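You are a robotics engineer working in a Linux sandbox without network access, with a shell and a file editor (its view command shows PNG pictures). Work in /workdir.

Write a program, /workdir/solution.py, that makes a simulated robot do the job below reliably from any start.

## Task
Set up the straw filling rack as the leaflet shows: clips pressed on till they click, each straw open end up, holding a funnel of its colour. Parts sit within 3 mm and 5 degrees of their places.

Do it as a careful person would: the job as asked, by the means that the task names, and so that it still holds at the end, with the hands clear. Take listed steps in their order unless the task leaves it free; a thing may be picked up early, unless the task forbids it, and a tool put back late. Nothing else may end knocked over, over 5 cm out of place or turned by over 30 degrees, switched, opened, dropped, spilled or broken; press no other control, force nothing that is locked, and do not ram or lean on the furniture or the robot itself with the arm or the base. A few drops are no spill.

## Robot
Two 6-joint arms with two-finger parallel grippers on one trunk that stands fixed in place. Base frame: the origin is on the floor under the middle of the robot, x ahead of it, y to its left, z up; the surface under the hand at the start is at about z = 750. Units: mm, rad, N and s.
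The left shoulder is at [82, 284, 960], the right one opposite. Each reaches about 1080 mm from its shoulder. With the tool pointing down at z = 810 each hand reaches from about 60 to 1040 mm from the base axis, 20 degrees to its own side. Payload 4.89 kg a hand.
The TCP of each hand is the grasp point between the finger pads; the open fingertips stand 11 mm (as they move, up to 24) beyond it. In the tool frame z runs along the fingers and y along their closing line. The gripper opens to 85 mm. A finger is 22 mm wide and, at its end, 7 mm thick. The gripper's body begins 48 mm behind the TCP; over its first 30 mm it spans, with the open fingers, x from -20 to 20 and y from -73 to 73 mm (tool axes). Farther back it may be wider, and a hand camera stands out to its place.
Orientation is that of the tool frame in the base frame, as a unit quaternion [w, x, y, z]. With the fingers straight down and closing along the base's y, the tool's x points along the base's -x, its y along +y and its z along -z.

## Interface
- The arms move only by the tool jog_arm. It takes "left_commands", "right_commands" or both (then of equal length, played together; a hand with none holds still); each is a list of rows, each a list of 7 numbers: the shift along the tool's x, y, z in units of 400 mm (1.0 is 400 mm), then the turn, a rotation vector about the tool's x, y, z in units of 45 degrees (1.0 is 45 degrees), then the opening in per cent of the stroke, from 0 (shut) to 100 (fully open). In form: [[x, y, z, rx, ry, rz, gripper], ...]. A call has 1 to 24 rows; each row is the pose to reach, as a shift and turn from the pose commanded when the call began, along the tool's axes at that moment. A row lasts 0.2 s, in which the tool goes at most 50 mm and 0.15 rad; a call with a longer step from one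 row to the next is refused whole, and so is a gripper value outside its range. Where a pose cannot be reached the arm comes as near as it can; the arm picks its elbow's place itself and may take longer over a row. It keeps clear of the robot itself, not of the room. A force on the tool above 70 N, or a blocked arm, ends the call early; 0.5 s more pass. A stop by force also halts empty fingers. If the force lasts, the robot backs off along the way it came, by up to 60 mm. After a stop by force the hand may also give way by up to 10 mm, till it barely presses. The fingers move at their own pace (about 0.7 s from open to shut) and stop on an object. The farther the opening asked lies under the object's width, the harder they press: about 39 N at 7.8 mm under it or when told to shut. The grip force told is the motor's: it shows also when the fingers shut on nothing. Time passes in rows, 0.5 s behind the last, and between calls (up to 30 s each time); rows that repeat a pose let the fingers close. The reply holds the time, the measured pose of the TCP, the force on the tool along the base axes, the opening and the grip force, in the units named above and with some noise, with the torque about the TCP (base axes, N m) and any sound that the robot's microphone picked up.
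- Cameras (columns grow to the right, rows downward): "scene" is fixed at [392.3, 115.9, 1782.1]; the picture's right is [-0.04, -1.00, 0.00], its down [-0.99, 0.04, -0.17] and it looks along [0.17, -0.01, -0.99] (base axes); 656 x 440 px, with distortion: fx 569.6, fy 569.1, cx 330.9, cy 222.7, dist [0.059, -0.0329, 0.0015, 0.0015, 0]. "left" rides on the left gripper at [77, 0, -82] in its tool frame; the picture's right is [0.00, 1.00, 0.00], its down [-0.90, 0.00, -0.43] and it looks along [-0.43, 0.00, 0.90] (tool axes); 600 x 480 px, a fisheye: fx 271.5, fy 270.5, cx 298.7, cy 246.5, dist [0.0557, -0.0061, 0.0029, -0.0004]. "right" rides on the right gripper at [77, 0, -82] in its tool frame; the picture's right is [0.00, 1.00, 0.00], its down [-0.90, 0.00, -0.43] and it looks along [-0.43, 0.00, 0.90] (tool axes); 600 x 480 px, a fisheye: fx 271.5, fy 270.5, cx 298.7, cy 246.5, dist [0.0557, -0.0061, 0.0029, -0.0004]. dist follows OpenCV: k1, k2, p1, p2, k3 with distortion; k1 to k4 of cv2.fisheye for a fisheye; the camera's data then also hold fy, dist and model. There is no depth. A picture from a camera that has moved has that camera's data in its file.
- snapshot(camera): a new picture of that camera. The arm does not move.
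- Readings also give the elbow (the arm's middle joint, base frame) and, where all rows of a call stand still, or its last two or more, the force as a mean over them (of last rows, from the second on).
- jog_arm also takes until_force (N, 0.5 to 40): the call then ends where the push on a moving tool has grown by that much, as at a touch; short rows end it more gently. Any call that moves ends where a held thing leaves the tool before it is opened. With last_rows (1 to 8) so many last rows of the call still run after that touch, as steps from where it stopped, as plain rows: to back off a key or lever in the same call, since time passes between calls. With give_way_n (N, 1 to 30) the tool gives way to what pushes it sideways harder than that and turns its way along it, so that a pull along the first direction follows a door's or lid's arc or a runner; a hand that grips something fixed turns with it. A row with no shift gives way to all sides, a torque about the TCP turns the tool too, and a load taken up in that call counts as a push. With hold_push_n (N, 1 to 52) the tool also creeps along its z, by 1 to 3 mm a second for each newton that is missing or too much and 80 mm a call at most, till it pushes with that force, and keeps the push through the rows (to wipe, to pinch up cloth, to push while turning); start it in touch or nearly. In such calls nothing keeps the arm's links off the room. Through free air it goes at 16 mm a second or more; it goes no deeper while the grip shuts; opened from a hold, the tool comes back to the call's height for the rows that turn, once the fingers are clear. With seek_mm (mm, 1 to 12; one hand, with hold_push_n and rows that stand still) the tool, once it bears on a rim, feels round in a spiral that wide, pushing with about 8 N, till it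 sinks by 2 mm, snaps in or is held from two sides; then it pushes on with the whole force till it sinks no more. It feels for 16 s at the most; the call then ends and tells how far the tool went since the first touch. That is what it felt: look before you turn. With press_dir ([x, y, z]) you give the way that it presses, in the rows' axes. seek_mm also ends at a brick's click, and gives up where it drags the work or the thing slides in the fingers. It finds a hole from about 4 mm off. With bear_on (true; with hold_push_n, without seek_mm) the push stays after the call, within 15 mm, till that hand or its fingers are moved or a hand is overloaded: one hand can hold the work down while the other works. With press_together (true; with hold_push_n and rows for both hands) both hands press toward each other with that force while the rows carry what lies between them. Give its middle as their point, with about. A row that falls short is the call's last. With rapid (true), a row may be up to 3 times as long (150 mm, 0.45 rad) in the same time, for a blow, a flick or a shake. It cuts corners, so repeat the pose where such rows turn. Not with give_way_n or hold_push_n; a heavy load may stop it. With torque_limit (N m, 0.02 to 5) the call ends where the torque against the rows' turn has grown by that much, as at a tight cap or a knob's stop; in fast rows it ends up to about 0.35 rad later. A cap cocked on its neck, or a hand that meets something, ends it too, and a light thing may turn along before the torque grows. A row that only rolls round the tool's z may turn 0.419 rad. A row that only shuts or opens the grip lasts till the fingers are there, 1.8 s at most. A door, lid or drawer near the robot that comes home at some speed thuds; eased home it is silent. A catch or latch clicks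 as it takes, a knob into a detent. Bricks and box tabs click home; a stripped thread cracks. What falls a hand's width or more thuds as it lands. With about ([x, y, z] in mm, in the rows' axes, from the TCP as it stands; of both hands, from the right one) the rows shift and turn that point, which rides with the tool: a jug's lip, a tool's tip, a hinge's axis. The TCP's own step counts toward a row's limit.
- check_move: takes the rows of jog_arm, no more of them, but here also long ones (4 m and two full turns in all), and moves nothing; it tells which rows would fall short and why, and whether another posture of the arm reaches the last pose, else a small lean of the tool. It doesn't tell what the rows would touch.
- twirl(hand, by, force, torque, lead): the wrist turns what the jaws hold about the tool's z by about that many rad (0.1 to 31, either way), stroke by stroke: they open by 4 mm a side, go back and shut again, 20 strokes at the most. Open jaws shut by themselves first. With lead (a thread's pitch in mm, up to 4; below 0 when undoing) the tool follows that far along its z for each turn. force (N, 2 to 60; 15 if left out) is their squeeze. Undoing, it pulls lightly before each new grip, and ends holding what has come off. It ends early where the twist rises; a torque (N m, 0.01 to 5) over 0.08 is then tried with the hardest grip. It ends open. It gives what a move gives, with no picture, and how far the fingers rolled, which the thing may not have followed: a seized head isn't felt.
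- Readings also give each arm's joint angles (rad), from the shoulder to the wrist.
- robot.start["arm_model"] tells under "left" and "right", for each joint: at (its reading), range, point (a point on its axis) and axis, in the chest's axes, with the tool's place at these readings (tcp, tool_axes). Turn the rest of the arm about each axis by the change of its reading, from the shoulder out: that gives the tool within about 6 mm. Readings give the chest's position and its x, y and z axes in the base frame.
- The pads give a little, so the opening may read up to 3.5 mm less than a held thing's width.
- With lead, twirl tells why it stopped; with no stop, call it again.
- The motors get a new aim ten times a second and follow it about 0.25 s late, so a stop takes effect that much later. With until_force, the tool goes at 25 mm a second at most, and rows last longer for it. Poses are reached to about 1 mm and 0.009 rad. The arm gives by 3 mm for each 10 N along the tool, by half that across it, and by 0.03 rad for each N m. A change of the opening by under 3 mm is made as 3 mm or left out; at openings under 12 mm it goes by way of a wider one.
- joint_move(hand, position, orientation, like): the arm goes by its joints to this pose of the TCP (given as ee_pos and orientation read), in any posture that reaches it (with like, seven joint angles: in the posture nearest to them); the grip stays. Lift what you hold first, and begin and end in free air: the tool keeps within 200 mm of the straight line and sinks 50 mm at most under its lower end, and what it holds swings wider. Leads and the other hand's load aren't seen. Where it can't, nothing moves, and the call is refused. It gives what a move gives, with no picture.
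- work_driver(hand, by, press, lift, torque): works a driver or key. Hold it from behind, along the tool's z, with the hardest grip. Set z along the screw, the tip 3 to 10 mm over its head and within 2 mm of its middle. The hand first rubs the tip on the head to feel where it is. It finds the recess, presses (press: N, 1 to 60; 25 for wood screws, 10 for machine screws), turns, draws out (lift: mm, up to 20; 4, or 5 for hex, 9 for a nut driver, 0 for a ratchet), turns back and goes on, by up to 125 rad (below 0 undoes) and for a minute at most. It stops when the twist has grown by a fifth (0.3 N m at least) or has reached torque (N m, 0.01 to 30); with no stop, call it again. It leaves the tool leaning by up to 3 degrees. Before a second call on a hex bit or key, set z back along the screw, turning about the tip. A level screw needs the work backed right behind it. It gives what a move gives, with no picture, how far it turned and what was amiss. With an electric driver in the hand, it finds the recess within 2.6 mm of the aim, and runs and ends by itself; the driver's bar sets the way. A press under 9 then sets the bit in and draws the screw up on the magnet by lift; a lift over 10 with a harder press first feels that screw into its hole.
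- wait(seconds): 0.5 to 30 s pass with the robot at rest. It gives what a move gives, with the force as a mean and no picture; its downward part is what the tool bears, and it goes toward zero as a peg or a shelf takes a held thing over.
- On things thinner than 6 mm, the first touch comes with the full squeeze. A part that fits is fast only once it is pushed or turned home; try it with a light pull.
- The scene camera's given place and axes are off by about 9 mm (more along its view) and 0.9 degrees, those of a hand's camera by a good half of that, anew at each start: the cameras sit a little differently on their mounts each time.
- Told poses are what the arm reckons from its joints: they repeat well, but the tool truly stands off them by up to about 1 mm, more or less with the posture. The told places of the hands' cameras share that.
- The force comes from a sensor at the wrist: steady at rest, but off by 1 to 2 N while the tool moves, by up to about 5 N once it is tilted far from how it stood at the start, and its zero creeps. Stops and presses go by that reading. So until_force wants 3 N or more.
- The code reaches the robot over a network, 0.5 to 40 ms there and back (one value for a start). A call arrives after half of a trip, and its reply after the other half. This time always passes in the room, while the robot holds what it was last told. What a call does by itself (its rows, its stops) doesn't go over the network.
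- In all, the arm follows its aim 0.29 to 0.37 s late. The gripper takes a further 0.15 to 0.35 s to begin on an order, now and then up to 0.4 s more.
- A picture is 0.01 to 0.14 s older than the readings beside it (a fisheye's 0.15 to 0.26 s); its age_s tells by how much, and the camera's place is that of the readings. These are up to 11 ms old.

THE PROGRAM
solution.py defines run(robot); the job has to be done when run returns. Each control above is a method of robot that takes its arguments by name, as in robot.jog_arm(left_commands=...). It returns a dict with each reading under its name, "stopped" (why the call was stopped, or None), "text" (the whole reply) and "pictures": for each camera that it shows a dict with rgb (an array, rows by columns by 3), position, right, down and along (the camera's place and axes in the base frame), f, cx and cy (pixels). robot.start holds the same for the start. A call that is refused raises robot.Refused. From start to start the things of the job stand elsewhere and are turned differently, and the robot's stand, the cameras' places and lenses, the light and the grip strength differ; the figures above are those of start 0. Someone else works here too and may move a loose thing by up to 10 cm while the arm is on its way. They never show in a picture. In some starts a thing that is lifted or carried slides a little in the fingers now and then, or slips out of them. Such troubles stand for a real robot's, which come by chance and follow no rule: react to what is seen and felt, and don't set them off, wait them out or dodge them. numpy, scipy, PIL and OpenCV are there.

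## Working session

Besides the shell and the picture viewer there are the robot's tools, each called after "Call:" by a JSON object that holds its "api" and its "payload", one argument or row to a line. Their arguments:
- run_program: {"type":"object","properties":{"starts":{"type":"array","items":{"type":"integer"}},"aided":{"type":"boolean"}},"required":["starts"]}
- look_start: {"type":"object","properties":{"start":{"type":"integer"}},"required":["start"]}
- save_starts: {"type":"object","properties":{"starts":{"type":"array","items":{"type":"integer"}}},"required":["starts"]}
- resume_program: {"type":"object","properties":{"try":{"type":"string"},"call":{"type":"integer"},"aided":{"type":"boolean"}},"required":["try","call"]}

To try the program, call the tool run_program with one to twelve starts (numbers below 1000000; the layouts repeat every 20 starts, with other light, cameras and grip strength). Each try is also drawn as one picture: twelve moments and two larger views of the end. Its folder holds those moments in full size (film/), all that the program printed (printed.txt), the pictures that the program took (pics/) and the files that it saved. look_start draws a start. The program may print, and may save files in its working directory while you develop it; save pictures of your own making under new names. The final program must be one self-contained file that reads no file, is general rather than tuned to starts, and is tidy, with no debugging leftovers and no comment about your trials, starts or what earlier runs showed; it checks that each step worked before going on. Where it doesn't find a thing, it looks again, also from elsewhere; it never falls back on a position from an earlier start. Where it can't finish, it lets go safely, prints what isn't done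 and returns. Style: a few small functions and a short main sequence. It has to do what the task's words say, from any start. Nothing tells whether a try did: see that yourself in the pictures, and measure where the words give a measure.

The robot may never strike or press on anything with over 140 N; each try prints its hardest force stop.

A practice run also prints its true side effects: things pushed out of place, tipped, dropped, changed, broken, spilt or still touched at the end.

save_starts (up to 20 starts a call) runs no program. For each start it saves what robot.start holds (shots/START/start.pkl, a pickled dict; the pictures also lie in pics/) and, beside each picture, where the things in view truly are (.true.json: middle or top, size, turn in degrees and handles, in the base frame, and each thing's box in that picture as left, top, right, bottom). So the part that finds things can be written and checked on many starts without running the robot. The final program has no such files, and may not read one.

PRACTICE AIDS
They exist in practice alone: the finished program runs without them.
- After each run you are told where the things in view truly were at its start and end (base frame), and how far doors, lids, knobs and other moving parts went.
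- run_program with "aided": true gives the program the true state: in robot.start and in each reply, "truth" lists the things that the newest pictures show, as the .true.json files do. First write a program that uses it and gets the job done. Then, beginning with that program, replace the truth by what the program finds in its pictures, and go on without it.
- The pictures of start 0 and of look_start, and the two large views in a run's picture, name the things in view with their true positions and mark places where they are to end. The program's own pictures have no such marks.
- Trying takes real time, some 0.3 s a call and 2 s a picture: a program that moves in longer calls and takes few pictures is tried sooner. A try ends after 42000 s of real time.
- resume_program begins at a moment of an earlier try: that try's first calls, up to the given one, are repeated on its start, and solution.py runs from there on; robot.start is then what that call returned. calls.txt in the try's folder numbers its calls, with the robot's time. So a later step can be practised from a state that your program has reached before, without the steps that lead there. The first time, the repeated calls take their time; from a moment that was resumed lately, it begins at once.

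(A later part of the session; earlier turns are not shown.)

View /workdir/v/a.png

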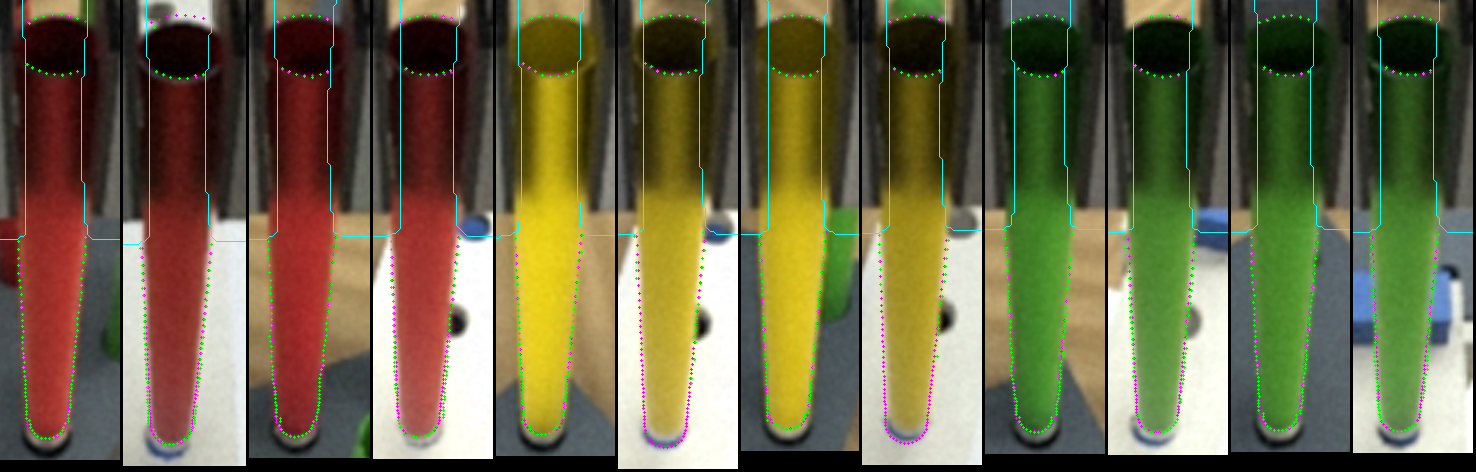

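```bash
cd /workdir && ls && wc -l src/* && cat build.sh && cat src/a_shapes.py
```

```text
build.sh
cal0.pkl
clean.py
dims.py
dv.py
geo.py
lg.py
lib0.py
lst.py
mont.py
pics
runs
shots
solution.py
src
start0
t1.py
t10.py
t11.py
t12.py
t13.py
t14.py
t15.py
t2.py
t3.py
t4.py
t5.py
t6.py
t7.py
t8.py
t9.py
v
  251 src/a_shapes.py
  338 src/b_vision.py
  130 src/c_arm.py
  162 src/d_bench.py
   64 src/dev.py
  198 src/e_job.py
 1143 total
#!/bin/sh
cd /workdir
cat src/a_shapes.py src/b_vision.py src/c_arm.py src/d_bench.py src/e_job.py > clean.py
if [ "$1" = dev ]; then cat clean.py src/dev.py > solution.py; else cp clean.py solution.py; fi
python3 -c "import ast;ast.parse(open('/workdir/solution.py').read())" && wc -l solution.py
"""Sets up the straw filling rack: well bar, uprights, guide plate, clips, straws, funnels.

The hand cameras survey the table and are calibrated on the rack's base. Each part is
found by its colour and shape, and measured by fitting its edges: where it lies, in the
fingers over its place, and once more after it is let go.

Poses are 4 x 4 matrices, lengths are in mm, angles in degrees. A part's frame has its
origin in the middle of its foot, z up and x along the rack, as the part is to end.
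"""
from collections import Counter
from dataclasses import dataclass, replace
from functools import lru_cache
from itertools import product

import cv2
import numpy as np
from numpy.linalg import inv, norm
from scipy import ndimage
from scipy.spatial import cKDTree
from scipy.spatial.transform import Rotation

TABLE = 750.0
FULLY_OPEN = 85.0
FINGER_ROOM = 12.0
X, Y, Z = np.eye(3)
UP = Z


# ---------------------------------------------------------------- geometry

def shift(x=0.0, y=0.0, z=0.0):
    pose = np.eye(4)
    pose[:3, 3] = x, y, z
    return pose


def turn(x=0.0, y=0.0, z=0.0):
    """The turn by this rotation vector."""
    pose = np.eye(4)
    pose[:3, :3] = cv2.Rodrigues(np.radians([float(x), y, z]))[0]
    return pose


def rotvec(pose):
    return Rotation.from_matrix(pose[:3, :3]).as_rotvec(degrees=True)


def frame(axes, origin):
    pose = shift(*origin)
    pose[:3, :3] = Rotation.from_matrix(axes).as_matrix()
    return pose


def apply(pose, points):
    return np.asarray(points) @ pose[:3, :3].T + pose[:3, 3]


def unit(v):
    return v / (norm(v, axis=-1, keepdims=True) + 1e-12)


def dot(a, b):
    return (a * b).sum(-1)


def angle(a, b):
    return np.degrees(np.arctan2(norm(np.cross(a, b)), np.dot(a, b)))


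def swing(a, b):
    """The shortest turn that takes direction a to direction b."""
    return turn(*unit(np.cross(a, b) + [1e-9, 0, 0]) * angle(a, b))


def ramp(value, low, high):
    return np.clip((value - low) / (high - low), 0, 1)


def level(origin, along):
    """The level frame whose x points as near to along as it can."""
    return shift(*origin) @ turn(z=np.degrees(np.arctan2(along[1], along[0])))


# ---------------------------------------------------------------- the kit's shapes

def rectangle(length, width, z, x=0.0):
    return np.array([[x + a * length / 2, b * width / 2, z]
                     for a, b in ((1, -1), (1, 1), (-1, 1), (-1, -1))])


def circle(diameter, z, x=0.0):
    a = np.linspace(0, 2 * np.pi, 32, endpoint=False)
    return np.c_[x + np.cos(a) * diameter / 2, np.sin(a) * diameter / 2, np.full(32, z)]


def strung(start, end, face, other):
    """Samples along an edge: point, direction and the normals of its two faces."""
    length = norm(end - start)
    count = 1 if length < 4 else max(6, int(length / 3))
    inset = min(length / 2, 1.2) / length
    return [(start + (end - start) * t, unit(end - start), face, other)
            for t in np.linspace(inset, 1 - inset, count)]


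class Solid:
    """The convex body between a lower and an upper outline."""

    def __init__(self, lower, upper):
        self.corners = np.r_[lower, upper]
        sides = unit(np.cross(lower - np.roll(lower, 1, 0), upper - lower))
        self.normals = np.r_[sides, [UP, -UP]]
        self.offsets = dot(self.normals, np.r_[lower, upper[:1], lower[:1]])
        self.rim, self.edges = [], []
        for i, side in enumerate(sides):
            self.rim += strung(upper[i - 1], upper[i], UP, side)
            self.edges += strung(lower[i - 1], lower[i], -UP, side)
            self.edges += strung(lower[i - 1], upper[i - 1], sides[i - 1], side)

    def distance(self, points):
        return (points @ self.normals.T - self.offsets).max(-1)

    def entry(self, eye, points):
        """Where the rays from eye enter the body: 1 at the points, inf for a miss."""
        slope = (points - eye) @ self.normals.T + 1e-9
        t = (self.offsets - self.normals @ eye) / slope
        near, far = np.where(slope < 0, t, 0).max(1), np.where(slope > 0, t, np.inf).min(1)
        return np.where(near < far, near, np.inf)


def block(length, width, low, high):
    return Solid(rectangle(length, width, low), rectangle(length, width, high))


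def turned(*profile):
    """The solids of a round body, from its diameters and their heights."""
    return [Solid(circle(*a), circle(*b)) for a, b in zip(profile, profile[1:])]


def filled(solids, step, near=-np.inf, far=0.01):
    """Grid points whose distance from the solids lies between near and far."""
    corners = np.concatenate([s.corners for s in solids])
    axes = [np.linspace(a, b, int((b - a) / step) + 2)
            for a, b in zip(corners.min(0) - 0.99 * far, corners.max(0) + 0.99 * far)]
    points = np.stack(np.meshgrid(*axes), -1).reshape(-1, 3)
    distance = np.min([s.distance(points) for s in solids], 0)
    return points[(distance > near) & (distance < far)]


class Shape:
    """A kind of part.

    holes: outlines of its openings, which face up or, at z = 0, down.
    rests: the turns in which it may lie about.
    flips: the turns about its middle after which only the holes tell a difference.
    grips: (closing axis, width, pinch points, how far the fingertips reach past them).
    travel: how far it slides into its place.
    """

    def __init__(self, name, solids, holes=(), rests=(), flips=(), grips=(), travel=0, bevel=0, flat=False):
        self.name, self.solids, self.holes = name, solids, holes
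        self.grips, self.travel, self.bevel = grips, travel, bevel
        self.round = len(solids[0].corners) > 8
        self.corners = np.concatenate([s.corners for s in solids])
        self.height = self.corners[:, 2].max()
        self.middle = UP * self.height / 2
        self.feet = np.outer((-1, 1), X * 125) if self.corners[:, 0].max() > 100 else np.zeros((1, 3))
        self.rests = [np.eye(4), *rests]
        self.flips = [shift(*self.middle) @ flip @ shift(*-self.middle) for flip in (np.eye(4), *flips)]
        self.spins = [turn(z=a) for a in range(0, 360, 15 if self.round else 180)]
        outer = [e for s in solids for e in s.rim + ([] if flat else s.edges)
                 if self.round or min(other.distance(e[0] + 0.2 * (e[2] - e[3])) for other in solids) > 0]
        inner = [e for h in holes for a, b in zip(h, np.roll(h, -1, 0))
                 for e in strung(a, b, UP if a[2] else -UP, unit(np.cross(UP, b - a)))]
        self.edges = np.array(outer + inner)
        self.on_hole = np.arange(len(self.edges)) >= len(outer)
        self.skin = filled(solids, 1.5, near=-1.5)


WELLS = np.arange(-95.0, 96.0, 38.0)
POSTS = (-132.0, 132.0)
QUARTERS = [turn(x=a) for a in (90, 180, 270)]

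BASE = Shape("base", [block(300, 90, 0, 22)], [rectangle(9.8, 61.8, 22, x) for x in POSTS], flat=True)
BAR = Shape("well bar", [block(244, 32, 0, 18)],
            [circle(13.4, 18, x) for x in WELLS] + [circle(7.4, 18, x) for x in (-112, 112)],
            rests=[turn(x=90)], flips=[turn(x=180)], travel=12,
            grips=[(Y, 32, [(x, 0, 11) for x in (0, -30, 30)], (8, 2))])
UPRIGHT = Shape("upright", [block(8, 60, 0, 106), block(8, 24, 106, 126)],
                rests=[turn(y=90)], travel=16, bevel=1.1,
                grips=[(X, 8, [(0, 0, 108)], (12,)), (Y, 60, [(0, 0, 92)], (8, -4))])
PLATE = Shape("guide plate", [block(296, 44, 0, 8)],
              [circle(13.4, 8, x) for x in WELLS] + [rectangle(9.4, 25.4, 8, x) for x in POSTS],
              travel=20, flat=True, grips=[(Y, 44, [(x, 0, 4) for x in (0, -35, 35)], (3, -1))])
CLIP = Shape("clip", [block(18.4, 34.4, 0, 17.6)], [rectangle(9.4, 25.4, 0)],
             rests=[turn(x=90)], flips=[turn(y=a) for a in (90, 180, 270)], travel=12, bevel=1.1,
             grips=[(X, 18.4, [(0, 0, 9)], (6, 0)), (Y, 34.4, [(0, 0, 9)], (6, 0))])
STRAW = Shape("straw", turned((12, 0), (12, 150)), [circle(10.4, 150)],
              rests=[turn(y=90)], flips=[turn(y=180)], travel=94,
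              grips=[(Y, 12, [(0, 0, 135)], (12, -2))])
FUNNEL = Shape("funnel", turned((8, 0), (8, 16), (32, 32), (32, 44)), [circle(29.6, 44)],
               rests=[turn(y=70), turn(y=180)], travel=17,
               grips=[(Y, 32, [(0, 0, 38)], (7,))])


@dataclass(eq=False)
class Part:
    shape: Shape
    colour: str
    pose: np.ndarray

    @property
    def middle(self):
        return apply(self.pose, self.shape.middle)

    @property
    def top(self):
        return apply(self.pose, 2 * self.shape.middle)

    def entry(self, eye, points):
        back = inv(self.pose)
        return np.min([s.entry(apply(back, eye), apply(back, points)) for s in self.shape.solids], 0)


# ---------------------------------------------------------------- the gripper's shape

def fingertip(opening):
    """How far the fingertips stand beyond the TCP."""
    return np.sqrt(57.0 ** 2 - (opening / 2 - 5.5) ** 2) - 32.5


def gripper(opening):
    """The solids of fingers, links, body and camera, in the tool's frame."""
    def level(length, inner, outer, z):
        return rectangle(length, abs(outer - inner), z) + Y * (inner + outer) / 2

    pad, tip = opening / 2, fingertip(opening)
    solids = []
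    for s in (1, -1):
        levels = [level(40, s * 5, s * 66, -85), level(39, s * (pad + 1), s * (pad + 32), tip - 50),
                  level(28, s * (pad + 1), s * (pad + 27), tip - 40),
                  level(22, s * pad, s * (pad + 12), tip - 35), level(22, s * pad, s * (pad + 7), tip)]
        solids += [Solid(a, b) for a, b in zip(levels, levels[1:])]
    return solids + [Solid(rectangle(60, 80, -85), rectangle(40, 50, -48)), *turned((86, -190), (86, -85)),
                     Solid(rectangle(80, 44, -135, 65), rectangle(44, 44, -74, 82))]


@lru_cache(None)
def gripper_points(opening):
    solids = gripper(opening)
    edges = np.array([edge[0] for solid in solids for edge in solid.rim + solid.edges])
    return np.r_[edges[edges[:, 2] > -30], edges[edges[:, 2] <= -30][::5], np.concatenate([s.corners for s in solids])]
```

```bash
cd /workdir && cat src/b_vision.py
```

```text
# ---------------------------------------------------------------- pictures

COLOURS = ("white", "blue", "red", "yellow", "green", "wood")
TINTS = {"blue": (0.58, 1, 2.2), "red": (3.0, 1, 1.35), "yellow": (0.97, 1, 0.27), "green": (0.46, 1, 0.47)}
GAMMA = 2.2
AREA = np.array([[200.0, -640.0], [1140.0, 720.0]])


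def cells(step):
    """The points of the table's working area, as a grid."""
    x, y = np.meshgrid(*[np.arange(a, b, step) for a, b in AREA.T], indexing="ij")
    return np.stack([x, y, np.full_like(x, TABLE)], -1).astype(np.float32)


def sample(image, pixels, how=cv2.INTER_LINEAR):
    return cv2.remap(image, pixels.astype(np.float32), None, how)


class Camera:
    """What is learnt of a hand camera: how it sits on its mount, and how it shows the wood."""

    def __init__(self):
        self.error, self.wood = np.eye(4), None


class View:
    """A picture of a hand camera, with its pixels sorted by colour."""

    def __init__(self, picture, camera, tool, opening):
        self.lens, self.camera, self.tool, self.opening = picture, camera, tool, opening
        self.rgb = picture["rgb"].astype(np.float32)
        self.light = (self.rgb / 255) ** GAMMA
        self.told = frame(np.c_[picture["right"], picture["down"], picture["along"]], picture["position"])
        self.mask_gripper()
        self.colours = self.sort_colours()

    @property
    def pose(self):
        return self.told @ self.camera.error

    def project(self, points):
        q = apply(inv(self.pose).astype(points.dtype), points)
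        radius = np.hypot(q[..., 0], q[..., 1]) + 1e-6
        theta = np.minimum(np.arctan2(radius, q[..., 2]), 1.7)
        k1, k2, k3, k4 = map(float, self.lens["dist"][:4])
        t2 = theta * theta
        scale = theta * (1 + t2 * (k1 + t2 * (k2 + t2 * (k3 + t2 * k4)))) / radius
        return np.stack([self.lens["f"] * scale * q[..., 0] + self.lens["cx"] - 0.5,
                         self.lens["fy"] * scale * q[..., 1] + self.lens["cy"] - 0.5], -1)

    def mask_gripper(self):
        """Marks the pixels that show the room: inside the lens's circle and off the gripper."""
        mask = np.zeros(self.rgb.shape[:2], np.uint8)
        cv2.circle(mask, (int(self.lens["cx"]), int(self.lens["cy"])), int(1.17 * self.lens["f"]), 1, -1)
        for solid in gripper(self.opening)[:-2]:
            outline = self.project(apply(self.tool, np.array([e[0] for e in solid.rim + solid.edges])))
            cv2.fillConvexPoly(mask, cv2.convexHull(outline.round().astype(np.int32)), 0)
        self.clear = cv2.erode(mask, np.ones((5, 5)), borderValue=0).astype(np.float32)

    def without(self, part):
        """This view with the held part, if there is one, blanked out."""
        if part:
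            outline = cv2.convexHull(self.project(apply(part.pose, part.shape.skin[::5])).round().astype(np.int32))
            self.clear = self.clear * cv2.erode(cv2.fillConvexPoly(np.ones_like(self.clear), outline, 0), np.ones((13, 13)))
            self.colours = {name: image * self.clear for name, image in self.colours.items()}
        return self

    def sort_colours(self):
        """How well each pixel suits each colour, judged against the colour of the table."""
        log = np.log(cv2.GaussianBlur(self.rgb, (0, 0), 0.7) + 4)
        if self.camera.wood is None:
            table = log[(self.clear > 0) & (log[..., 0] > log[..., 2] + 0.3) & (log[..., 1] > 4)]
            self.camera.wood = np.median(table - table[:, 1:2], 0) + np.median(table[:, 1])
        r, g, b = np.moveaxis(log - self.camera.wood, -1, 0)
        u, v = r - g, b - g
        wood = (abs(u + 0.4 * v) < 0.07) & (v > -0.25) & (v < 0.11) & (g > -1.0)
        light = g - np.median(g[wood & (self.clear > 0)]) if wood.mean() > 0.05 else g
        maps = (ramp(v, 0.08, 0.16) * ramp(v, 0.6, 0.5) * ramp(abs(u + 0.15), 0.3, 0.2) * ramp(light, -0.3, -0.1),
                ramp(v - u, 0.75, 0.95) * ramp(v, 0.4, 0.5), ramp(u, 0.15, 0.45) * ramp(v, -0.25, -0.1),
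                ramp(v, -0.3, -0.55) * ramp(abs(u), 0.3, 0.2), ramp(u, -0.28, -0.45) * ramp(v, 0, -0.25), wood)
        return {name: m.astype(np.float32) * self.clear for name, m in zip(COLOURS, maps)}


# ---------------------------------------------------------------- measuring by edges

def visible_edges(part, view, others):
    """The edge samples of part that view should show: points, directions, ways out, on the outline?"""
    shape, eye = part.shape, view.pose[:3, 3]
    point, along, one, two = np.moveaxis(shape.edges @ part.pose[:3, :3].T, 1, 0)
    point = point + part.pose[:3, 3]
    ray = unit(eye - point)
    facing = np.c_[dot(one, ray), dot(two, ray)]
    crease = facing.min(1) > 0
    swap = np.where(crease, two[:, 2] > one[:, 2] + 0.3, facing[:, 0] <= 0) & ~shape.on_hole
    out = unit(np.cross(along, ray))
    out *= np.sign(dot(out, np.where(swap[:, None], one, two)))[:, None]
    worn = point + shape.bevel * ~shape.on_hole[:, None] * (np.where(crease[:, None], unit(one + two), out) - one - two)
    if part.colour == "white":
        keep = np.where(swap, facing[:, 1], facing[:, 0]) > 0.15
    else:
        keep = np.where(crease, (facing.min(1) > 0.3) & (not shape.round), facing.max(1) > 0)
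    keep = np.where(shape.on_hole, (facing[:, 0] > 0.3) & ~(crease & shape.round), keep)
    keep &= sample(view.clear, view.project(point)[None])[0] > 0.9
    if point[:, 2].min() < TABLE + 28 and point[:, 2].max() > TABLE + 100:
        keep &= point[:, 2] > TABLE + 36                    # a tall part's foot sits in something
    point, worn, along, out, hole = point[keep], worn[keep], along[keep], out[keep], shape.on_hole[keep]
    if not len(point):
        return point, along, out, hole
    outline = np.isinf(part.entry(eye, point + 0.4 * out))
    keep = (part.entry(eye, point + 0.1 * out) > 0.995) & (outline | hole | (not shape.round))
    for other in others:
        for side in (-1.0, 1.5):
            keep &= other.entry(eye, point + side * out) > 0.99
    return worn[keep], along[keep], out[keep], outline[keep]


def find_edges(part, view, others, reach):
    """Searches across the part's edges, reach pixels each way.

    Gives the edges' points, their normals in the picture and the pixels where they
    were found, and the number of edge samples that should be in view.
    """
    point, along, out, outline = visible_edges(part, view, others)
    if not len(point):
        return point, np.zeros((0, 2)), np.zeros((0, 2)), 0
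    pixel = view.project(point)
    tangent = unit(view.project(point + 0.1 * along) - pixel)
    normal = tangent[:, ::-1] * [1, -1]
    normal *= np.sign(dot(normal, view.project(point + 0.1 * out) - pixel))[:, None]
    steps = np.arange(-reach - 2, reach + 2.1, 0.5)
    line = pixel[:, None] + steps[:, None] * normal[:, None]
    light = np.mean([sample(view.light, line + k * tangent[:, None], cv2.INTER_CUBIC) for k in (-1, 0, 1)], 0)
    slope = ndimage.gaussian_filter1d(light, 1.4, axis=1, order=1, mode="nearest")
    if part.colour in TINTS:
        tint = unit((np.exp(view.camera.wood) * TINTS[part.colour]) ** GAMMA)
        glossy = part.shape.round & (abs(along @ part.pose[:3, 2]) > 0.5)
        ignored = np.where(glossy[:, None], unit(np.ones(3)), tint)[:, None]          # glare or shading
        slope -= 0.9 * (dot(slope, ignored) * outline[:, None])[..., None] * ignored
    strength = norm(slope, axis=2)
    own = sample(view.colours[part.colour], line)
    inside, outside = np.maximum(own[:, :-8], own[:, 8:] * ~outline[:, None]), own[:, 8:] * outline[:, None]
    before, peak, after = strength[:, 3:-5], strength[:, 4:-4], strength[:, 5:-3]
    contrast = 230 * peak / (abs(light[:, 4:-4]).mean(2) + 0.005) ** 0.55
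    merit = (contrast * (contrast > 3.5) * (peak >= before) * (peak > after) * inside * (inside > 0.25)
             * (1 - 0.6 * outside) * np.exp(-(steps[4:-4] / reach) ** 2)
             * (sample(view.clear, line)[:, 4:-4] > 0.9))
    best = np.arange(len(point)), merit.argmax(1)
    a, b, c = before[best], peak[best], after[best]
    offset = steps[4:-4][best[1]] + 0.25 * (c - a) / np.maximum(2 * b - a - c, 1e-9)
    found = merit[best] > 0
    return point[found], normal[found], (pixel + offset[:, None] * normal)[found], len(point)


def motion_rows(pivot, points, gradient):
    """How the edges move in the picture with shifts and turns in the frame pivot."""
    local = gradient @ pivot[:3, :3]
    return np.c_[local, np.radians(np.cross(apply(inv(pivot), points), local))]


def small_move(six):
    return shift(*six[:3]) @ turn(*six[3:6])


def fit(part, views, slack, others=(), pivot=None, reaches=(5, 2.5, 1.5), camera=None):
    """Moves part till its edges match the views; gives the share of edges that do.

    slack tells how far it may be off: three shifts and three turns, in the frame pivot
    (level and in the part's middle if left out). With camera, that is calibrated too.
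    """
    pivot = shift(*part.middle) if pivot is None else pivot
    others = [o for o in others if o is not part]
    start, mount = part.pose, camera.error if camera else None
    stiffness = np.diag(1 / np.r_[slack, 0.1, [5, 5, 5, 1, 1, 1] if camera else []] ** 2)
    idle = part.shape.round * start[:3, 2] @ pivot[:3, :3]
    x, share = np.zeros(len(stiffness)), 0.0
    for reach in reaches:
        back = inv(part.pose)
        edges = [find_edges(part, view, others, reach) for view in views]
        for scale in (0.6, 0.4, 0.25, 0.25):
            rows, errors = [], []
            for view, (point, normal, found, _) in zip(views, edges):
                point = apply(part.pose @ back, point)
                pixel = view.project(point)
                gradient = np.stack([dot(view.project(point + 0.1 * e) - pixel, normal) * 10 for e in (X, Y, Z)], 1)
                rows.append(np.c_[motion_rows(pivot, point, gradient), np.ones(len(point)),
                                  -motion_rows(view.pose, point, gradient)][:, :len(x)])
                errors.append(dot(found - pixel, normal) - x[6])
            rows, errors = np.concatenate(rows), np.concatenate(errors)
            rows[:, 3:6] -= np.outer(rows[:, 3:6] @ idle, idle)
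            weighted = rows.T * min(2, 100 * len(views) / (len(rows) + 1)) / (1 + (errors / (scale * reach)) ** 2)
            x += np.linalg.solve(weighted @ rows + stiffness, weighted @ errors - stiffness @ x)
            part.pose = pivot @ small_move(x) @ inv(pivot) @ start
            if camera:
                camera.error = mount @ small_move(x[7:])
        share = (abs(errors) < 0.9).sum() / max(sum(e[3] for e in edges), 20)
    return share


def best_fit(part, views, starts, others=(), pivot=None):
    """Fits part from each (pose, slack) and keeps the first result that no other clearly beats."""
    trials = [replace(part, pose=pose) for pose, _ in starts]
    others = [o for o in others if o is not part]
    shares = [fit(trial, views, slack, others, pivot, (9, 5, 2.5, 1.5)) for trial, (_, slack) in zip(trials, starts)]
    share, part.pose = next((s, t.pose) for s, t in zip(shares, trials) if s > max(shares) - 0.1)
    return share


def measure(part, views, others):
    """Fits a part that rests on something, as standing straight if the views allow it."""
    starts = [(part.pose, (3, 3, 3, 5, 5, 5))]
    if angle(part.pose[:3, 2], UP) < 12:
        starts.insert(0, (level(part.middle, part.pose[:3, 0]) @ shift(*-part.shape.middle), (3, 3, 2, 0.1, 0.1, 5)))
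    return best_fit(part, views, starts, others)


# ---------------------------------------------------------------- finding things

class Survey:
    """What the views together show at each point of the space over the table."""

    STEP = 4.0
    LEVELS = np.arange(2.0, 240.0, STEP)

    def __init__(self, views):
        self.views = views
        table = cells(self.STEP)
        self.origin = table[0, 0] + UP * self.LEVELS[0]
        stacks = [np.dstack([*(v.colours[c] for c in COLOURS), v.clear]) for v in views]
        self.votes = np.stack([sum(sample(stack, v.project(table + np.float32(UP * z)))
                                   for v, stack in zip(views, stacks))
                               for z in self.LEVELS], 2)
        free = self.votes[..., -2] > np.clip(0.2 * self.votes[..., -1], 0.6, 1.6)
        self.heights = np.where(free.any(2), free.argmax(2), len(self.LEVELS)) * self.STEP
        self.in_the_open = ndimage.uniform_filter(free.any(2) * 1.0, 15) > 0.55

    def presence(self, colour, known=()):
        """1 where all views show this colour, 0 where some look through to the table, -1 off the table."""
        share = self.votes[..., COLOURS.index(colour)] / np.maximum(self.votes[..., -1], 2.5)
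        if colour == "white":                               # walls and leaflet are white too
            share = share ** 2.5 * (self.LEVELS < self.heights[..., None] + 26)
        for part in known:
            if part.colour == colour:
                index = (apply(part.pose, part.shape.skin) - self.origin) / self.STEP + 0.5
                for below in range(5):
                    share[tuple(np.clip(index - UP * below, 0, np.array(share.shape) - 1).astype(int).T)] = 0
        return np.where(self.in_the_open[..., None], share * np.exp(-0.6 * self.votes[..., -2]), -1)

    def guesses(self, shape, presence, rest, count):
        """Rough poses, with their merits, in which shape covers its colour and has little of it around."""
        rng = np.random.default_rng(0)
        seeds = self.origin + np.argwhere(presence > 0.35) * self.STEP
        if not len(seeds):
            return []
        presence = np.pad(presence, 1, constant_values=-1)
        presence[:, :, 0] = presence[:, :, 1] * 0.5
        core = rng.permutation(filled(shape.solids, 2, far=-1))[:120] - shape.middle
        halo = rng.permutation(filled(shape.solids, 3, near=4, far=8))[:400]
        away = unit(halo - shape.skin[[norm(shape.skin - p, axis=1).argmin() for p in halo]])
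        halo, corners = halo - shape.middle, shape.corners - shape.middle

        def read(points, axes, centres):
            index = ((points @ axes.transpose(0, 2, 1) + (centres - self.origin)[:, None]) / self.STEP + 1.5).astype(int)
            return presence[tuple(np.moveaxis(np.clip(index, 0, np.array(presence.shape) - 1), -1, 0))]

        def merit(axes, centres, points=400):
            gap = centres[:, 2] + (axes[:, 2] @ corners.T).min(1) - TABLE
            sideways = abs(axes[:, 2] @ away[:points].T) < 0.6
            around = dot(abs(read(halo[:points], axes, centres)), sideways) / (sideways.sum(1) + 0.1)
            unlikely = 0.4 * ramp(gap, 6, 30) + ramp(gap, -2, -30) + 0.4 * norm(axes[:, 2] - rest[2, :3], axis=1)
            return read(core[:points], axes, centres).mean(1) - around - unlikely

        odds = np.where(abs(seeds[:, 2] + apply(rest, corners)[:, 2].min() - TABLE - 7) < 11, 1, 0.03)
        total = min(40 * len(seeds), 80000)
        centres = rng.choice(seeds, total, p=odds / odds.sum())
        axes = Rotation.from_euler("z", rng.uniform(0, 2 * np.pi, (total, 1))).as_matrix() @ rest[:3, :3]
        best = spread(centres, merit(axes, centres, 30), 25 * count)
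        axes, centres = axes[best], centres[best]
        merits = merit(axes, centres)
        for size in np.geomspace(7, 1, 120):
            twist = rng.normal(0, min(size / norm(corners, axis=1).max(), 0.1), centres.shape) * [0.5, 0.5, 1]
            tried = Rotation.from_rotvec(twist).as_matrix() @ axes, centres + rng.normal(0, size * 0.7, centres.shape)
            new = merit(*tried)
            better = new > merits
            axes[better], centres[better], merits[better] = tried[0][better], tried[1][better], new[better]
        return [(merits[i], frame(axes[i], centres[i]) @ shift(*-shape.middle))
                for i in spread(centres, merits, count) if merits[i] > 0.1]

    def nearest(self, point):
        """The views that show point from closest by."""
        showing = [v for v in self.views if sample(v.clear, v.project(point)[None, None])[0, 0] > 0.9]
        return sorted(showing, key=lambda v: norm(v.pose[:3, 3] - point))[:7]

    def find(self, shape, colour, count, known=()):
        """Up to count parts of this kind, other than the known ones."""
        rated, presence = [], self.presence(colour, known)
        for rest in shape.rests:
            for merit, pose in self.guesses(shape, presence, rest, 16 if colour == "white" else 6):
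                part = Part(shape, colour, pose)
                views = self.nearest(part.middle)
                share = fit(part, views, (5, 5, 5, 10, 10, 10), known, reaches=(8, 6, 4, 2.5, 1.5)) if len(views) > 1 else 0
                if share > 0.4:
                    rated.append((share + merit, part))
        parts = []
        for _, part in sorted(rated, key=lambda pair: -pair[0]):
            if not any(overlap(part, other) for other in (*known, *parts)):
                parts.append(part)
        return parts[:count]

    def clutter(self, parts):
        """Points on all that stands on the table besides these parts; what is out of sight counts as tall."""
        unseen = ~self.in_the_open
        heights = np.where(unseen, np.minimum(290, 4 * self.STEP * ndimage.distance_transform_edt(unseen)), self.heights)
        heights[ndimage.binary_dilation(unseen, iterations=3) & ~unseen] = 0
        heights[:np.argmax(self.in_the_open.mean(1) > 0.5) + 4] = 0             # in front of the table
        taken = np.zeros(heights.shape, bool)
        for part in parts:
            index = (apply(part.pose, part.shape.skin) - self.origin)[:, :2] / self.STEP + 0.5
            taken[tuple(np.clip(index, 0, np.array(taken.shape) - 1).astype(int).T)] = True
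        heights[ndimage.distance_transform_edt(~taken) < 3] = 0
        solid = np.arange(2, 300, self.STEP) < heights[..., None]
        return self.origin + np.argwhere(solid & ~ndimage.binary_erosion(solid, border_value=1)) * self.STEP


def spread(centres, merits, count):
    """The indices of the best poses that lie apart."""
    merits, chosen = merits.copy(), []
    while len(chosen) < count and merits.max() > -1:
        chosen.append(merits.argmax())
        merits[norm(centres - centres[chosen[-1]], axis=1) < 14] = -1
    return chosen


def overlap(part, other):
    """Do the two take up the same space?"""
    points = apply(inv(other.pose) @ part.pose, part.shape.skin[::7])
    return (np.min([s.distance(points) for s in other.shape.solids], 0) < 1).mean() > 0.3
```

```bash
cd /workdir && cat src/c_arm.py src/d_bench.py
```

```text
# ---------------------------------------------------------------- the arms

class Mishap(Exception):
    """A step did not work out."""


def hand_pose(position, yaw=0.0, pointing=-UP):
    return shift(*position) @ swing(-UP, pointing) @ turn(z=yaw) @ turn(y=180)


def nudged(pose, move, twist):
    """pose, shifted and turned on the spot along the base axes."""
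    return frame(turn(*twist)[:3, :3] @ pose[:3, :3], pose[:3, 3] + move)


class Posture:
    """How an arm stands to give the tool this pose."""

    UPPER_ARM, FOREARM, SIDE_STEP, KNUCKLE, HAND = 425.0, 392.0, 134.0, 100.0, 242.0

    def __init__(self, arm, pose):
        wrist = apply(pose, -self.HAND * Z)
        x, y, _ = wrist - arm.shoulder
        heading = np.arctan2(y, x) + arm.sign * np.arcsin(min(1, self.SIDE_STEP / np.hypot(x, y)))
        across = np.array([-np.sin(heading), np.cos(heading), 0])
        ahead = unit(np.cross(pose[:3, 2], across))
        knuckle = wrist - self.KNUCKLE * ahead
        end = knuckle + arm.sign * self.SIDE_STEP * across
        line, span = unit(end - arm.shoulder), norm(end - arm.shoulder)
        along = min(self.UPPER_ARM, (span ** 2 + self.UPPER_ARM ** 2 - self.FOREARM ** 2) / (2 * span))
        elbow = arm.shoulder + along * line + np.sqrt(self.UPPER_ARM ** 2 - along ** 2) * np.cross(line, across)
        self.joints = np.r_[np.linspace(end, elbow, 6), [wrist, knuckle, (knuckle + end) / 2]]
        self.spare = self.UPPER_ARM + self.FOREARM - 10 - span
        self.roll = np.degrees(np.arctan2(ahead @ pose[:3, 1], -ahead @ pose[:3, 0]))
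        self.possible = self.spare > 0 and abs(self.roll) < 160 and x > 200 and abs(across @ pose[:3, 2]) < 0.95
        level = swing(pose[:3, 2], -UP) @ pose
        near = np.degrees(heading) - self.roll
        self.yaw = near + (np.degrees(np.arctan2(-level[1, 0], -level[0, 0])) - near + 180) % 360 - 180


class Arm:
    """One arm, with its camera and the part that it holds."""

    def __init__(self, robot, side):
        self.robot, self.side, self.sign = robot, side, 1 if side == "left" else -1
        self.shoulder = np.array([60.0, 420.0 * self.sign, 960.0])
        self.home = hand_pose((360, 430 * self.sign, 1160))
        self.camera, self.rng = Camera(), np.random.default_rng(0)
        self.held = self.hold = None
        self.read(robot.start)
        self.aim, self.asked = self.pose, FULLY_OPEN

    def read(self, reply):
        w, *xyz = reply[f"{self.side}_orientation"]
        self.pose = frame(Rotation.from_quat([*xyz, w]).as_matrix(), reply[f"{self.side}_ee_pos"])
        self.opening, self.squeeze = reply[f"{self.side}_grip_width"], reply[f"{self.side}_gripper_force"]
        self.force, self.text = np.array(reply[f"{self.side}_ft_force"]), reply.get("text", "")
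        if self.held:
            self.held.pose = self.pose @ self.hold

    def follow(self, poses, **how):
        """Plays the poses as rows; tells why it stopped early, if it did."""
        for first in range(0, len(poses), 20):
            batch = poses[first:first + 20]
            rows = [np.r_[step[:3, 3] / 400, rotvec(step) / 45, 100 * self.asked / FULLY_OPEN].tolist()
                    for step in inv(self.aim) @ np.array(batch)]
            reply = self.robot.jog_arm(**{f"{self.side}_commands": rows}, **how)
            self.read(reply)
            self.aim = self.pose if reply["stopped"] else batch[-1]
            if self.held and (self.squeeze < 4 or self.opening < self.asked + 0.2):
                name, self.held = self.held.shape.name, None
                raise Mishap(f"the {name} slipped out of the fingers")
            if reply["stopped"]:
                return reply["stopped"]
        move, twist = self.miss()
        self.aim = nudged(self.aim, move - np.clip(move, -0.6, 0.6), twist - np.clip(twist, -0.35, 0.35))
        return None

    def miss(self):
        """How far the tool stands off its aim: a shift and a turn."""
        return self.pose[:3, 3] - self.aim[:3, 3], rotvec(self.pose @ inv(self.aim))

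    def line(self, start, end, step=45.0):
        """Poses from start to end, turning the way that the wrist allows."""
        a, b = (np.r_[pose[:3, 3], Posture(self, pose).yaw, pose[:3, 2]] for pose in (start, end))
        degrees = abs(b[3] - a[3]) + 1.6 * angle(a[4:], b[4:])
        count = int(max(norm(b[:3] - a[:3]), 5.6 * degrees) / step) + 1
        return [hand_pose(p[:3], p[3], p[4:]) for p in np.linspace(a, b, count + 1)[1:]]

    def in_reach(self, pose):
        """pose, drawn toward the shoulder as far as the arm's length demands."""
        while Posture(self, pose).spare < 0:
            pose = shift(*3 * unit(self.shoulder[:2] - pose[:2, 3])) @ pose
        return pose

    def move(self, *corners, step=45.0):
        """Goes through free air, in straight lines, and comes to rest."""
        poses = [pose for a, b in zip((self.aim, *corners), corners) for pose in self.line(a, b, step) + [b]]
        if self.follow(poses + poses[-1:]) or norm(self.pose[:3, 3] - poses[-1][:3, 3]) > 6:
            raise Mishap(f"the {self.side} arm was stopped on its way")

    def creep(self, poses, force=4.0):
        """Follows the poses till the hand touches something; tells whether it did."""
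        return self.follow(poses + poses[-1:], until_force=force) is not None

    def settle(self, target, points):
        """Comes to target anew till these points of the tool's frame stand right over their places."""
        for attempt in range(30):
            detour = shift(z=5) @ target @ small_move(self.rng.choice([-1, 1], 6) * self.rng.uniform(0.7, 1.3, 6)
                                                      * [2.2, 2.2, 0, 1.2, 1.2, 1.2])
            self.follow([detour] * 2 + [target] * 3)
            error = (apply(self.pose, points) - apply(target, points))[:, :2]
            if norm(error, axis=1).max() < 0.25 + 0.012 * attempt:
                return
            self.aim = nudged(self.aim, *0.2 * np.array(self.miss()))

    def set_opening(self, width):
        self.asked = float(np.clip(width, 0, FULLY_OPEN))
        self.follow([self.aim] * 5)

    def look(self):
        picture = self.robot.snapshot(camera=self.side)["pictures"][self.side]
        return View(picture, self.camera, self.pose, self.opening)

    def body(self):
        """Points on the gripper and on what it holds, in the tool's frame."""
        points = gripper_points(round(self.opening))
        return np.r_[points, apply(self.hold, self.held.shape.edges[:, 0])] if self.held else points


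# ---------------------------------------------------------------- the workbench

@dataclass(frozen=True)
class Step:
    """One part of the leaflet, with its place along the base and over the base's foot."""
    shape: Shape
    colour: str
    x: float
    z: float

    def __str__(self):
        return f"{self.colour} {self.shape.name}"


ROW = list(zip(("red", "red", "yellow", "yellow", "green", "green"), WELLS))
LEAFLET = [Step(BAR, "blue", 0, 22), *[Step(UPRIGHT, "white", x, 6) for x in POSTS],
           Step(PLATE, "white", 0, 112), *[Step(CLIP, "blue", x, 120) for x in POSTS],
           *[Step(STRAW, colour, x, 26) for colour, x in ROW], *[Step(FUNNEL, colour, x, 159) for colour, x in ROW]]

OVERVIEWS = ((460, 60, 1050, 0), (790, 60, 1060, 0), (820, 300, 1060, -70), (780, 330, 1060, 30),
             (620, 370, 1050, 0), (600, 220, 1050, 80), (460, 300, 1040, -50))
CALIBRATION_VIEWS = ((-130, 15, 320), (-45, -10, 360), (30, 25, 310), (100, 0, 320))


class Bench:
    """The table with what is known to be on it, and the arms over it."""

    def __init__(self, robot):
        self.arms = [Arm(robot, "left"), Arm(robot, "right")]
        self.base, self.mounted, self.loose = None, {}, []
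        self.clutter = np.zeros((1, 3))

    @property
    def rack(self):
        return [self.base, *self.mounted.values()] if self.base else []

    @property
    def parts(self):
        return self.rack + self.loose

    def at(self, shape, x=0):
        return next(part for step, part in self.mounted.items() if step.shape is shape and step.x == x)

    # -- getting about

    def obstacles(self, without):
        return cKDTree(np.concatenate([self.clutter] + [apply(p.pose, p.shape.skin) for p in self.parts if p is not without]))

    def travel(self, arm, target):
        """Takes the hand up, over to target and down, no higher than things are in the way."""
        for other in self.arms:
            if other is not arm and target is not arm.home and norm(other.pose - other.home) > 5:
                self.travel(other, other.home)
        obstacles, body = self.obstacles(arm.held), arm.body()
        for level in np.arange(min(arm.aim[2, 3], target[2, 3]), 1260, 15):
            corners = [arm.in_reach(shift(z=max(0, level - end[2, 3])) @ end) for end in (arm.aim, target)]
            if all(is_free(arm, pose, body, obstacles) for pose in corners[:1] + arm.line(*corners, step=22)):
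                return arm.move(*corners, target)
        raise Mishap("there is no free way for the hand")

    def look_from(self, arm, pose):
        """A view from pose, or from as far above it as is safe."""
        obstacles, body, pose = self.obstacles(arm.held), arm.body(), arm.in_reach(pose)
        while not is_free(arm, pose, body, obstacles):
            pose = arm.in_reach(shift(z=10) @ pose)
        self.travel(arm, pose)
        return arm.look().without(arm.held)

    def study(self, arm, tool, points):
        """Views of each point from both sides, with the hand turned like tool."""
        distance = max(20, apply(tool, 0 * Z)[2] - apply(tool, arm.body())[:, 2].min()) + 65
        return [self.look_from(arm, frame(tool[:3, :3], point) @ shift(-20, side, -distance))
                for point in points for side in (-55, 55)]

    # -- taking stock

    def overview(self, jitter):
        views = []
        for arm in sorted(self.arms, key=lambda a: -norm(a.pose - a.home)):
            if not arm.held:
                arm.set_opening(FULLY_OPEN)
            for place in OVERVIEWS:
                x, y, z, yaw = place + jitter * arm.rng.uniform([-60, -50, 0, -50], [0, 50, 40, 50])
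                views.append(self.look_from(arm, hand_pose((x, arm.sign * y, z), arm.sign * yaw)))
        return views

    def calibrate(self):
        """Finds the base and, on its edges, how the cameras sit; gives the views taken."""
        for attempt in range(3):
            views = self.overview(jitter=attempt > 0)
            survey = Survey(views)
            self.clutter = survey.clutter([])
            for _, guess in survey.guesses(BASE, survey.presence("white"), np.eye(4), 1):
                middle = apply(guess, BASE.middle) * [1, 1, 0] + TABLE * UP
                for arm, (yaw, lean, distance) in product(sorted(self.arms, key=lambda a: -norm(a.pose - a.home)), CALIBRATION_VIEWS):
                    pose = hand_pose(middle, arm.sign * yaw) @ turn(y=lean) @ shift(0.43 * distance - 77, 0, 70 - 0.9 * distance)
                    views.append(self.look_from(arm, pose))
                base = Part(BASE, "white", level(middle, guess[:3, 0] * -np.sign(guess[1, 0])))
                shares = [fit(base, [v for v in views if v.camera is arm.camera], (10, 10, 1, 0.1, 0.1, 5),
                              reaches=(14, 8, 4, 2.5, 1.5), camera=arm.camera) for arm in self.arms]
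                if min(shares) > 0.8:
                    self.base = base
                    return [View(v.lens, v.camera, v.tool, v.opening) for v in views]
            for arm in self.arms:
                arm.camera = Camera()
        raise Mishap("the base was not found")

    def take_stock(self, views):
        """Finds the rack, the loose parts and whatever else stands about."""
        survey = Survey(views)
        if not self.track_base(survey.nearest(self.base.middle)):
            for base in survey.find(BASE, "white", 1):
                self.carry_rack(min((base.pose @ spin for spin in BASE.spins), key=lambda pose: norm(pose - self.base.pose)))
        self.loose = [arm.held for arm in self.arms if arm.held]
        for (shape, colour), count in Counter((s.shape, s.colour) for s in LEAFLET).items():
            count -= sum(p.shape is shape and p.colour == colour for p in self.parts)
            self.loose += survey.find(shape, colour, count, self.parts) if count else []
        self.clutter = survey.clutter([p for p in self.parts if all(p is not arm.held for arm in self.arms)])

    def carry_rack(self, pose):
        """Notes a new pose of the base, which takes along what stands on it."""
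        change = level(pose[:3, 3], pose[:3, 0]) @ inv(self.base.pose)
        for part in self.rack:
            part.pose = change @ part.pose

    def track_base(self, views):
        """Measures the base anew; tells whether it is still about where it was."""
        base = Part(BASE, "white", self.base.pose)
        found = fit(base, views, (3, 3, 1, 0.01, 0.01, 2), self.rack[1:], reaches=(8, 4, 2.5, 1.5)) > 0.5
        if found:
            self.carry_rack(base.pose)
        return found

    def seat(self, step):
        """The pose in which step's part sits on the rack as it stands, and the parts that bear it."""
        place, along = apply(self.base.pose, (step.x, 0, step.z)), self.base.pose[:3, 0]
        if step.shape is PLATE:
            posts = [self.at(UPRIGHT, x) for x in POSTS]
            middle = (posts[0].top + posts[1].top) / 2
            return level(np.r_[middle[:2], place[2]], posts[1].top - posts[0].top), posts
        if step.shape is STRAW:
            guides = [self.at(BAR), self.at(PLATE)]
            well, hole = (p.top + p.pose[:3, 0] * np.sign(p.pose[:3, 0] @ along) * step.x for p in guides)
            foot = well + (hole - well) * (place - well)[2] / (hole - well)[2]
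            return shift(*foot) @ swing(UP, hole - well) @ level(0 * Z, along), guides
        if step.shape in (CLIP, FUNNEL):
            post = self.at(UPRIGHT if step.shape is CLIP else STRAW, step.x)
            return level(np.r_[post.top[:2], place[2]], along), [post]
        return level(place, along), []


def clearance(arm, pose, body, obstacles):
    """The gap between obstacles and the arm with this body at pose; 30 at the most."""
    joints = Posture(arm, pose).joints
    return min(30, obstacles.query(apply(pose, body), distance_upper_bound=30)[0].min(),
               obstacles.query(joints, distance_upper_bound=100)[0].min() - 68, joints[:, 2].min() - 68 - TABLE)


def is_free(arm, pose, body, obstacles):
    return apply(pose, body)[:, 2].min() > TABLE + 55 and clearance(arm, pose, body, obstacles) > 20
```

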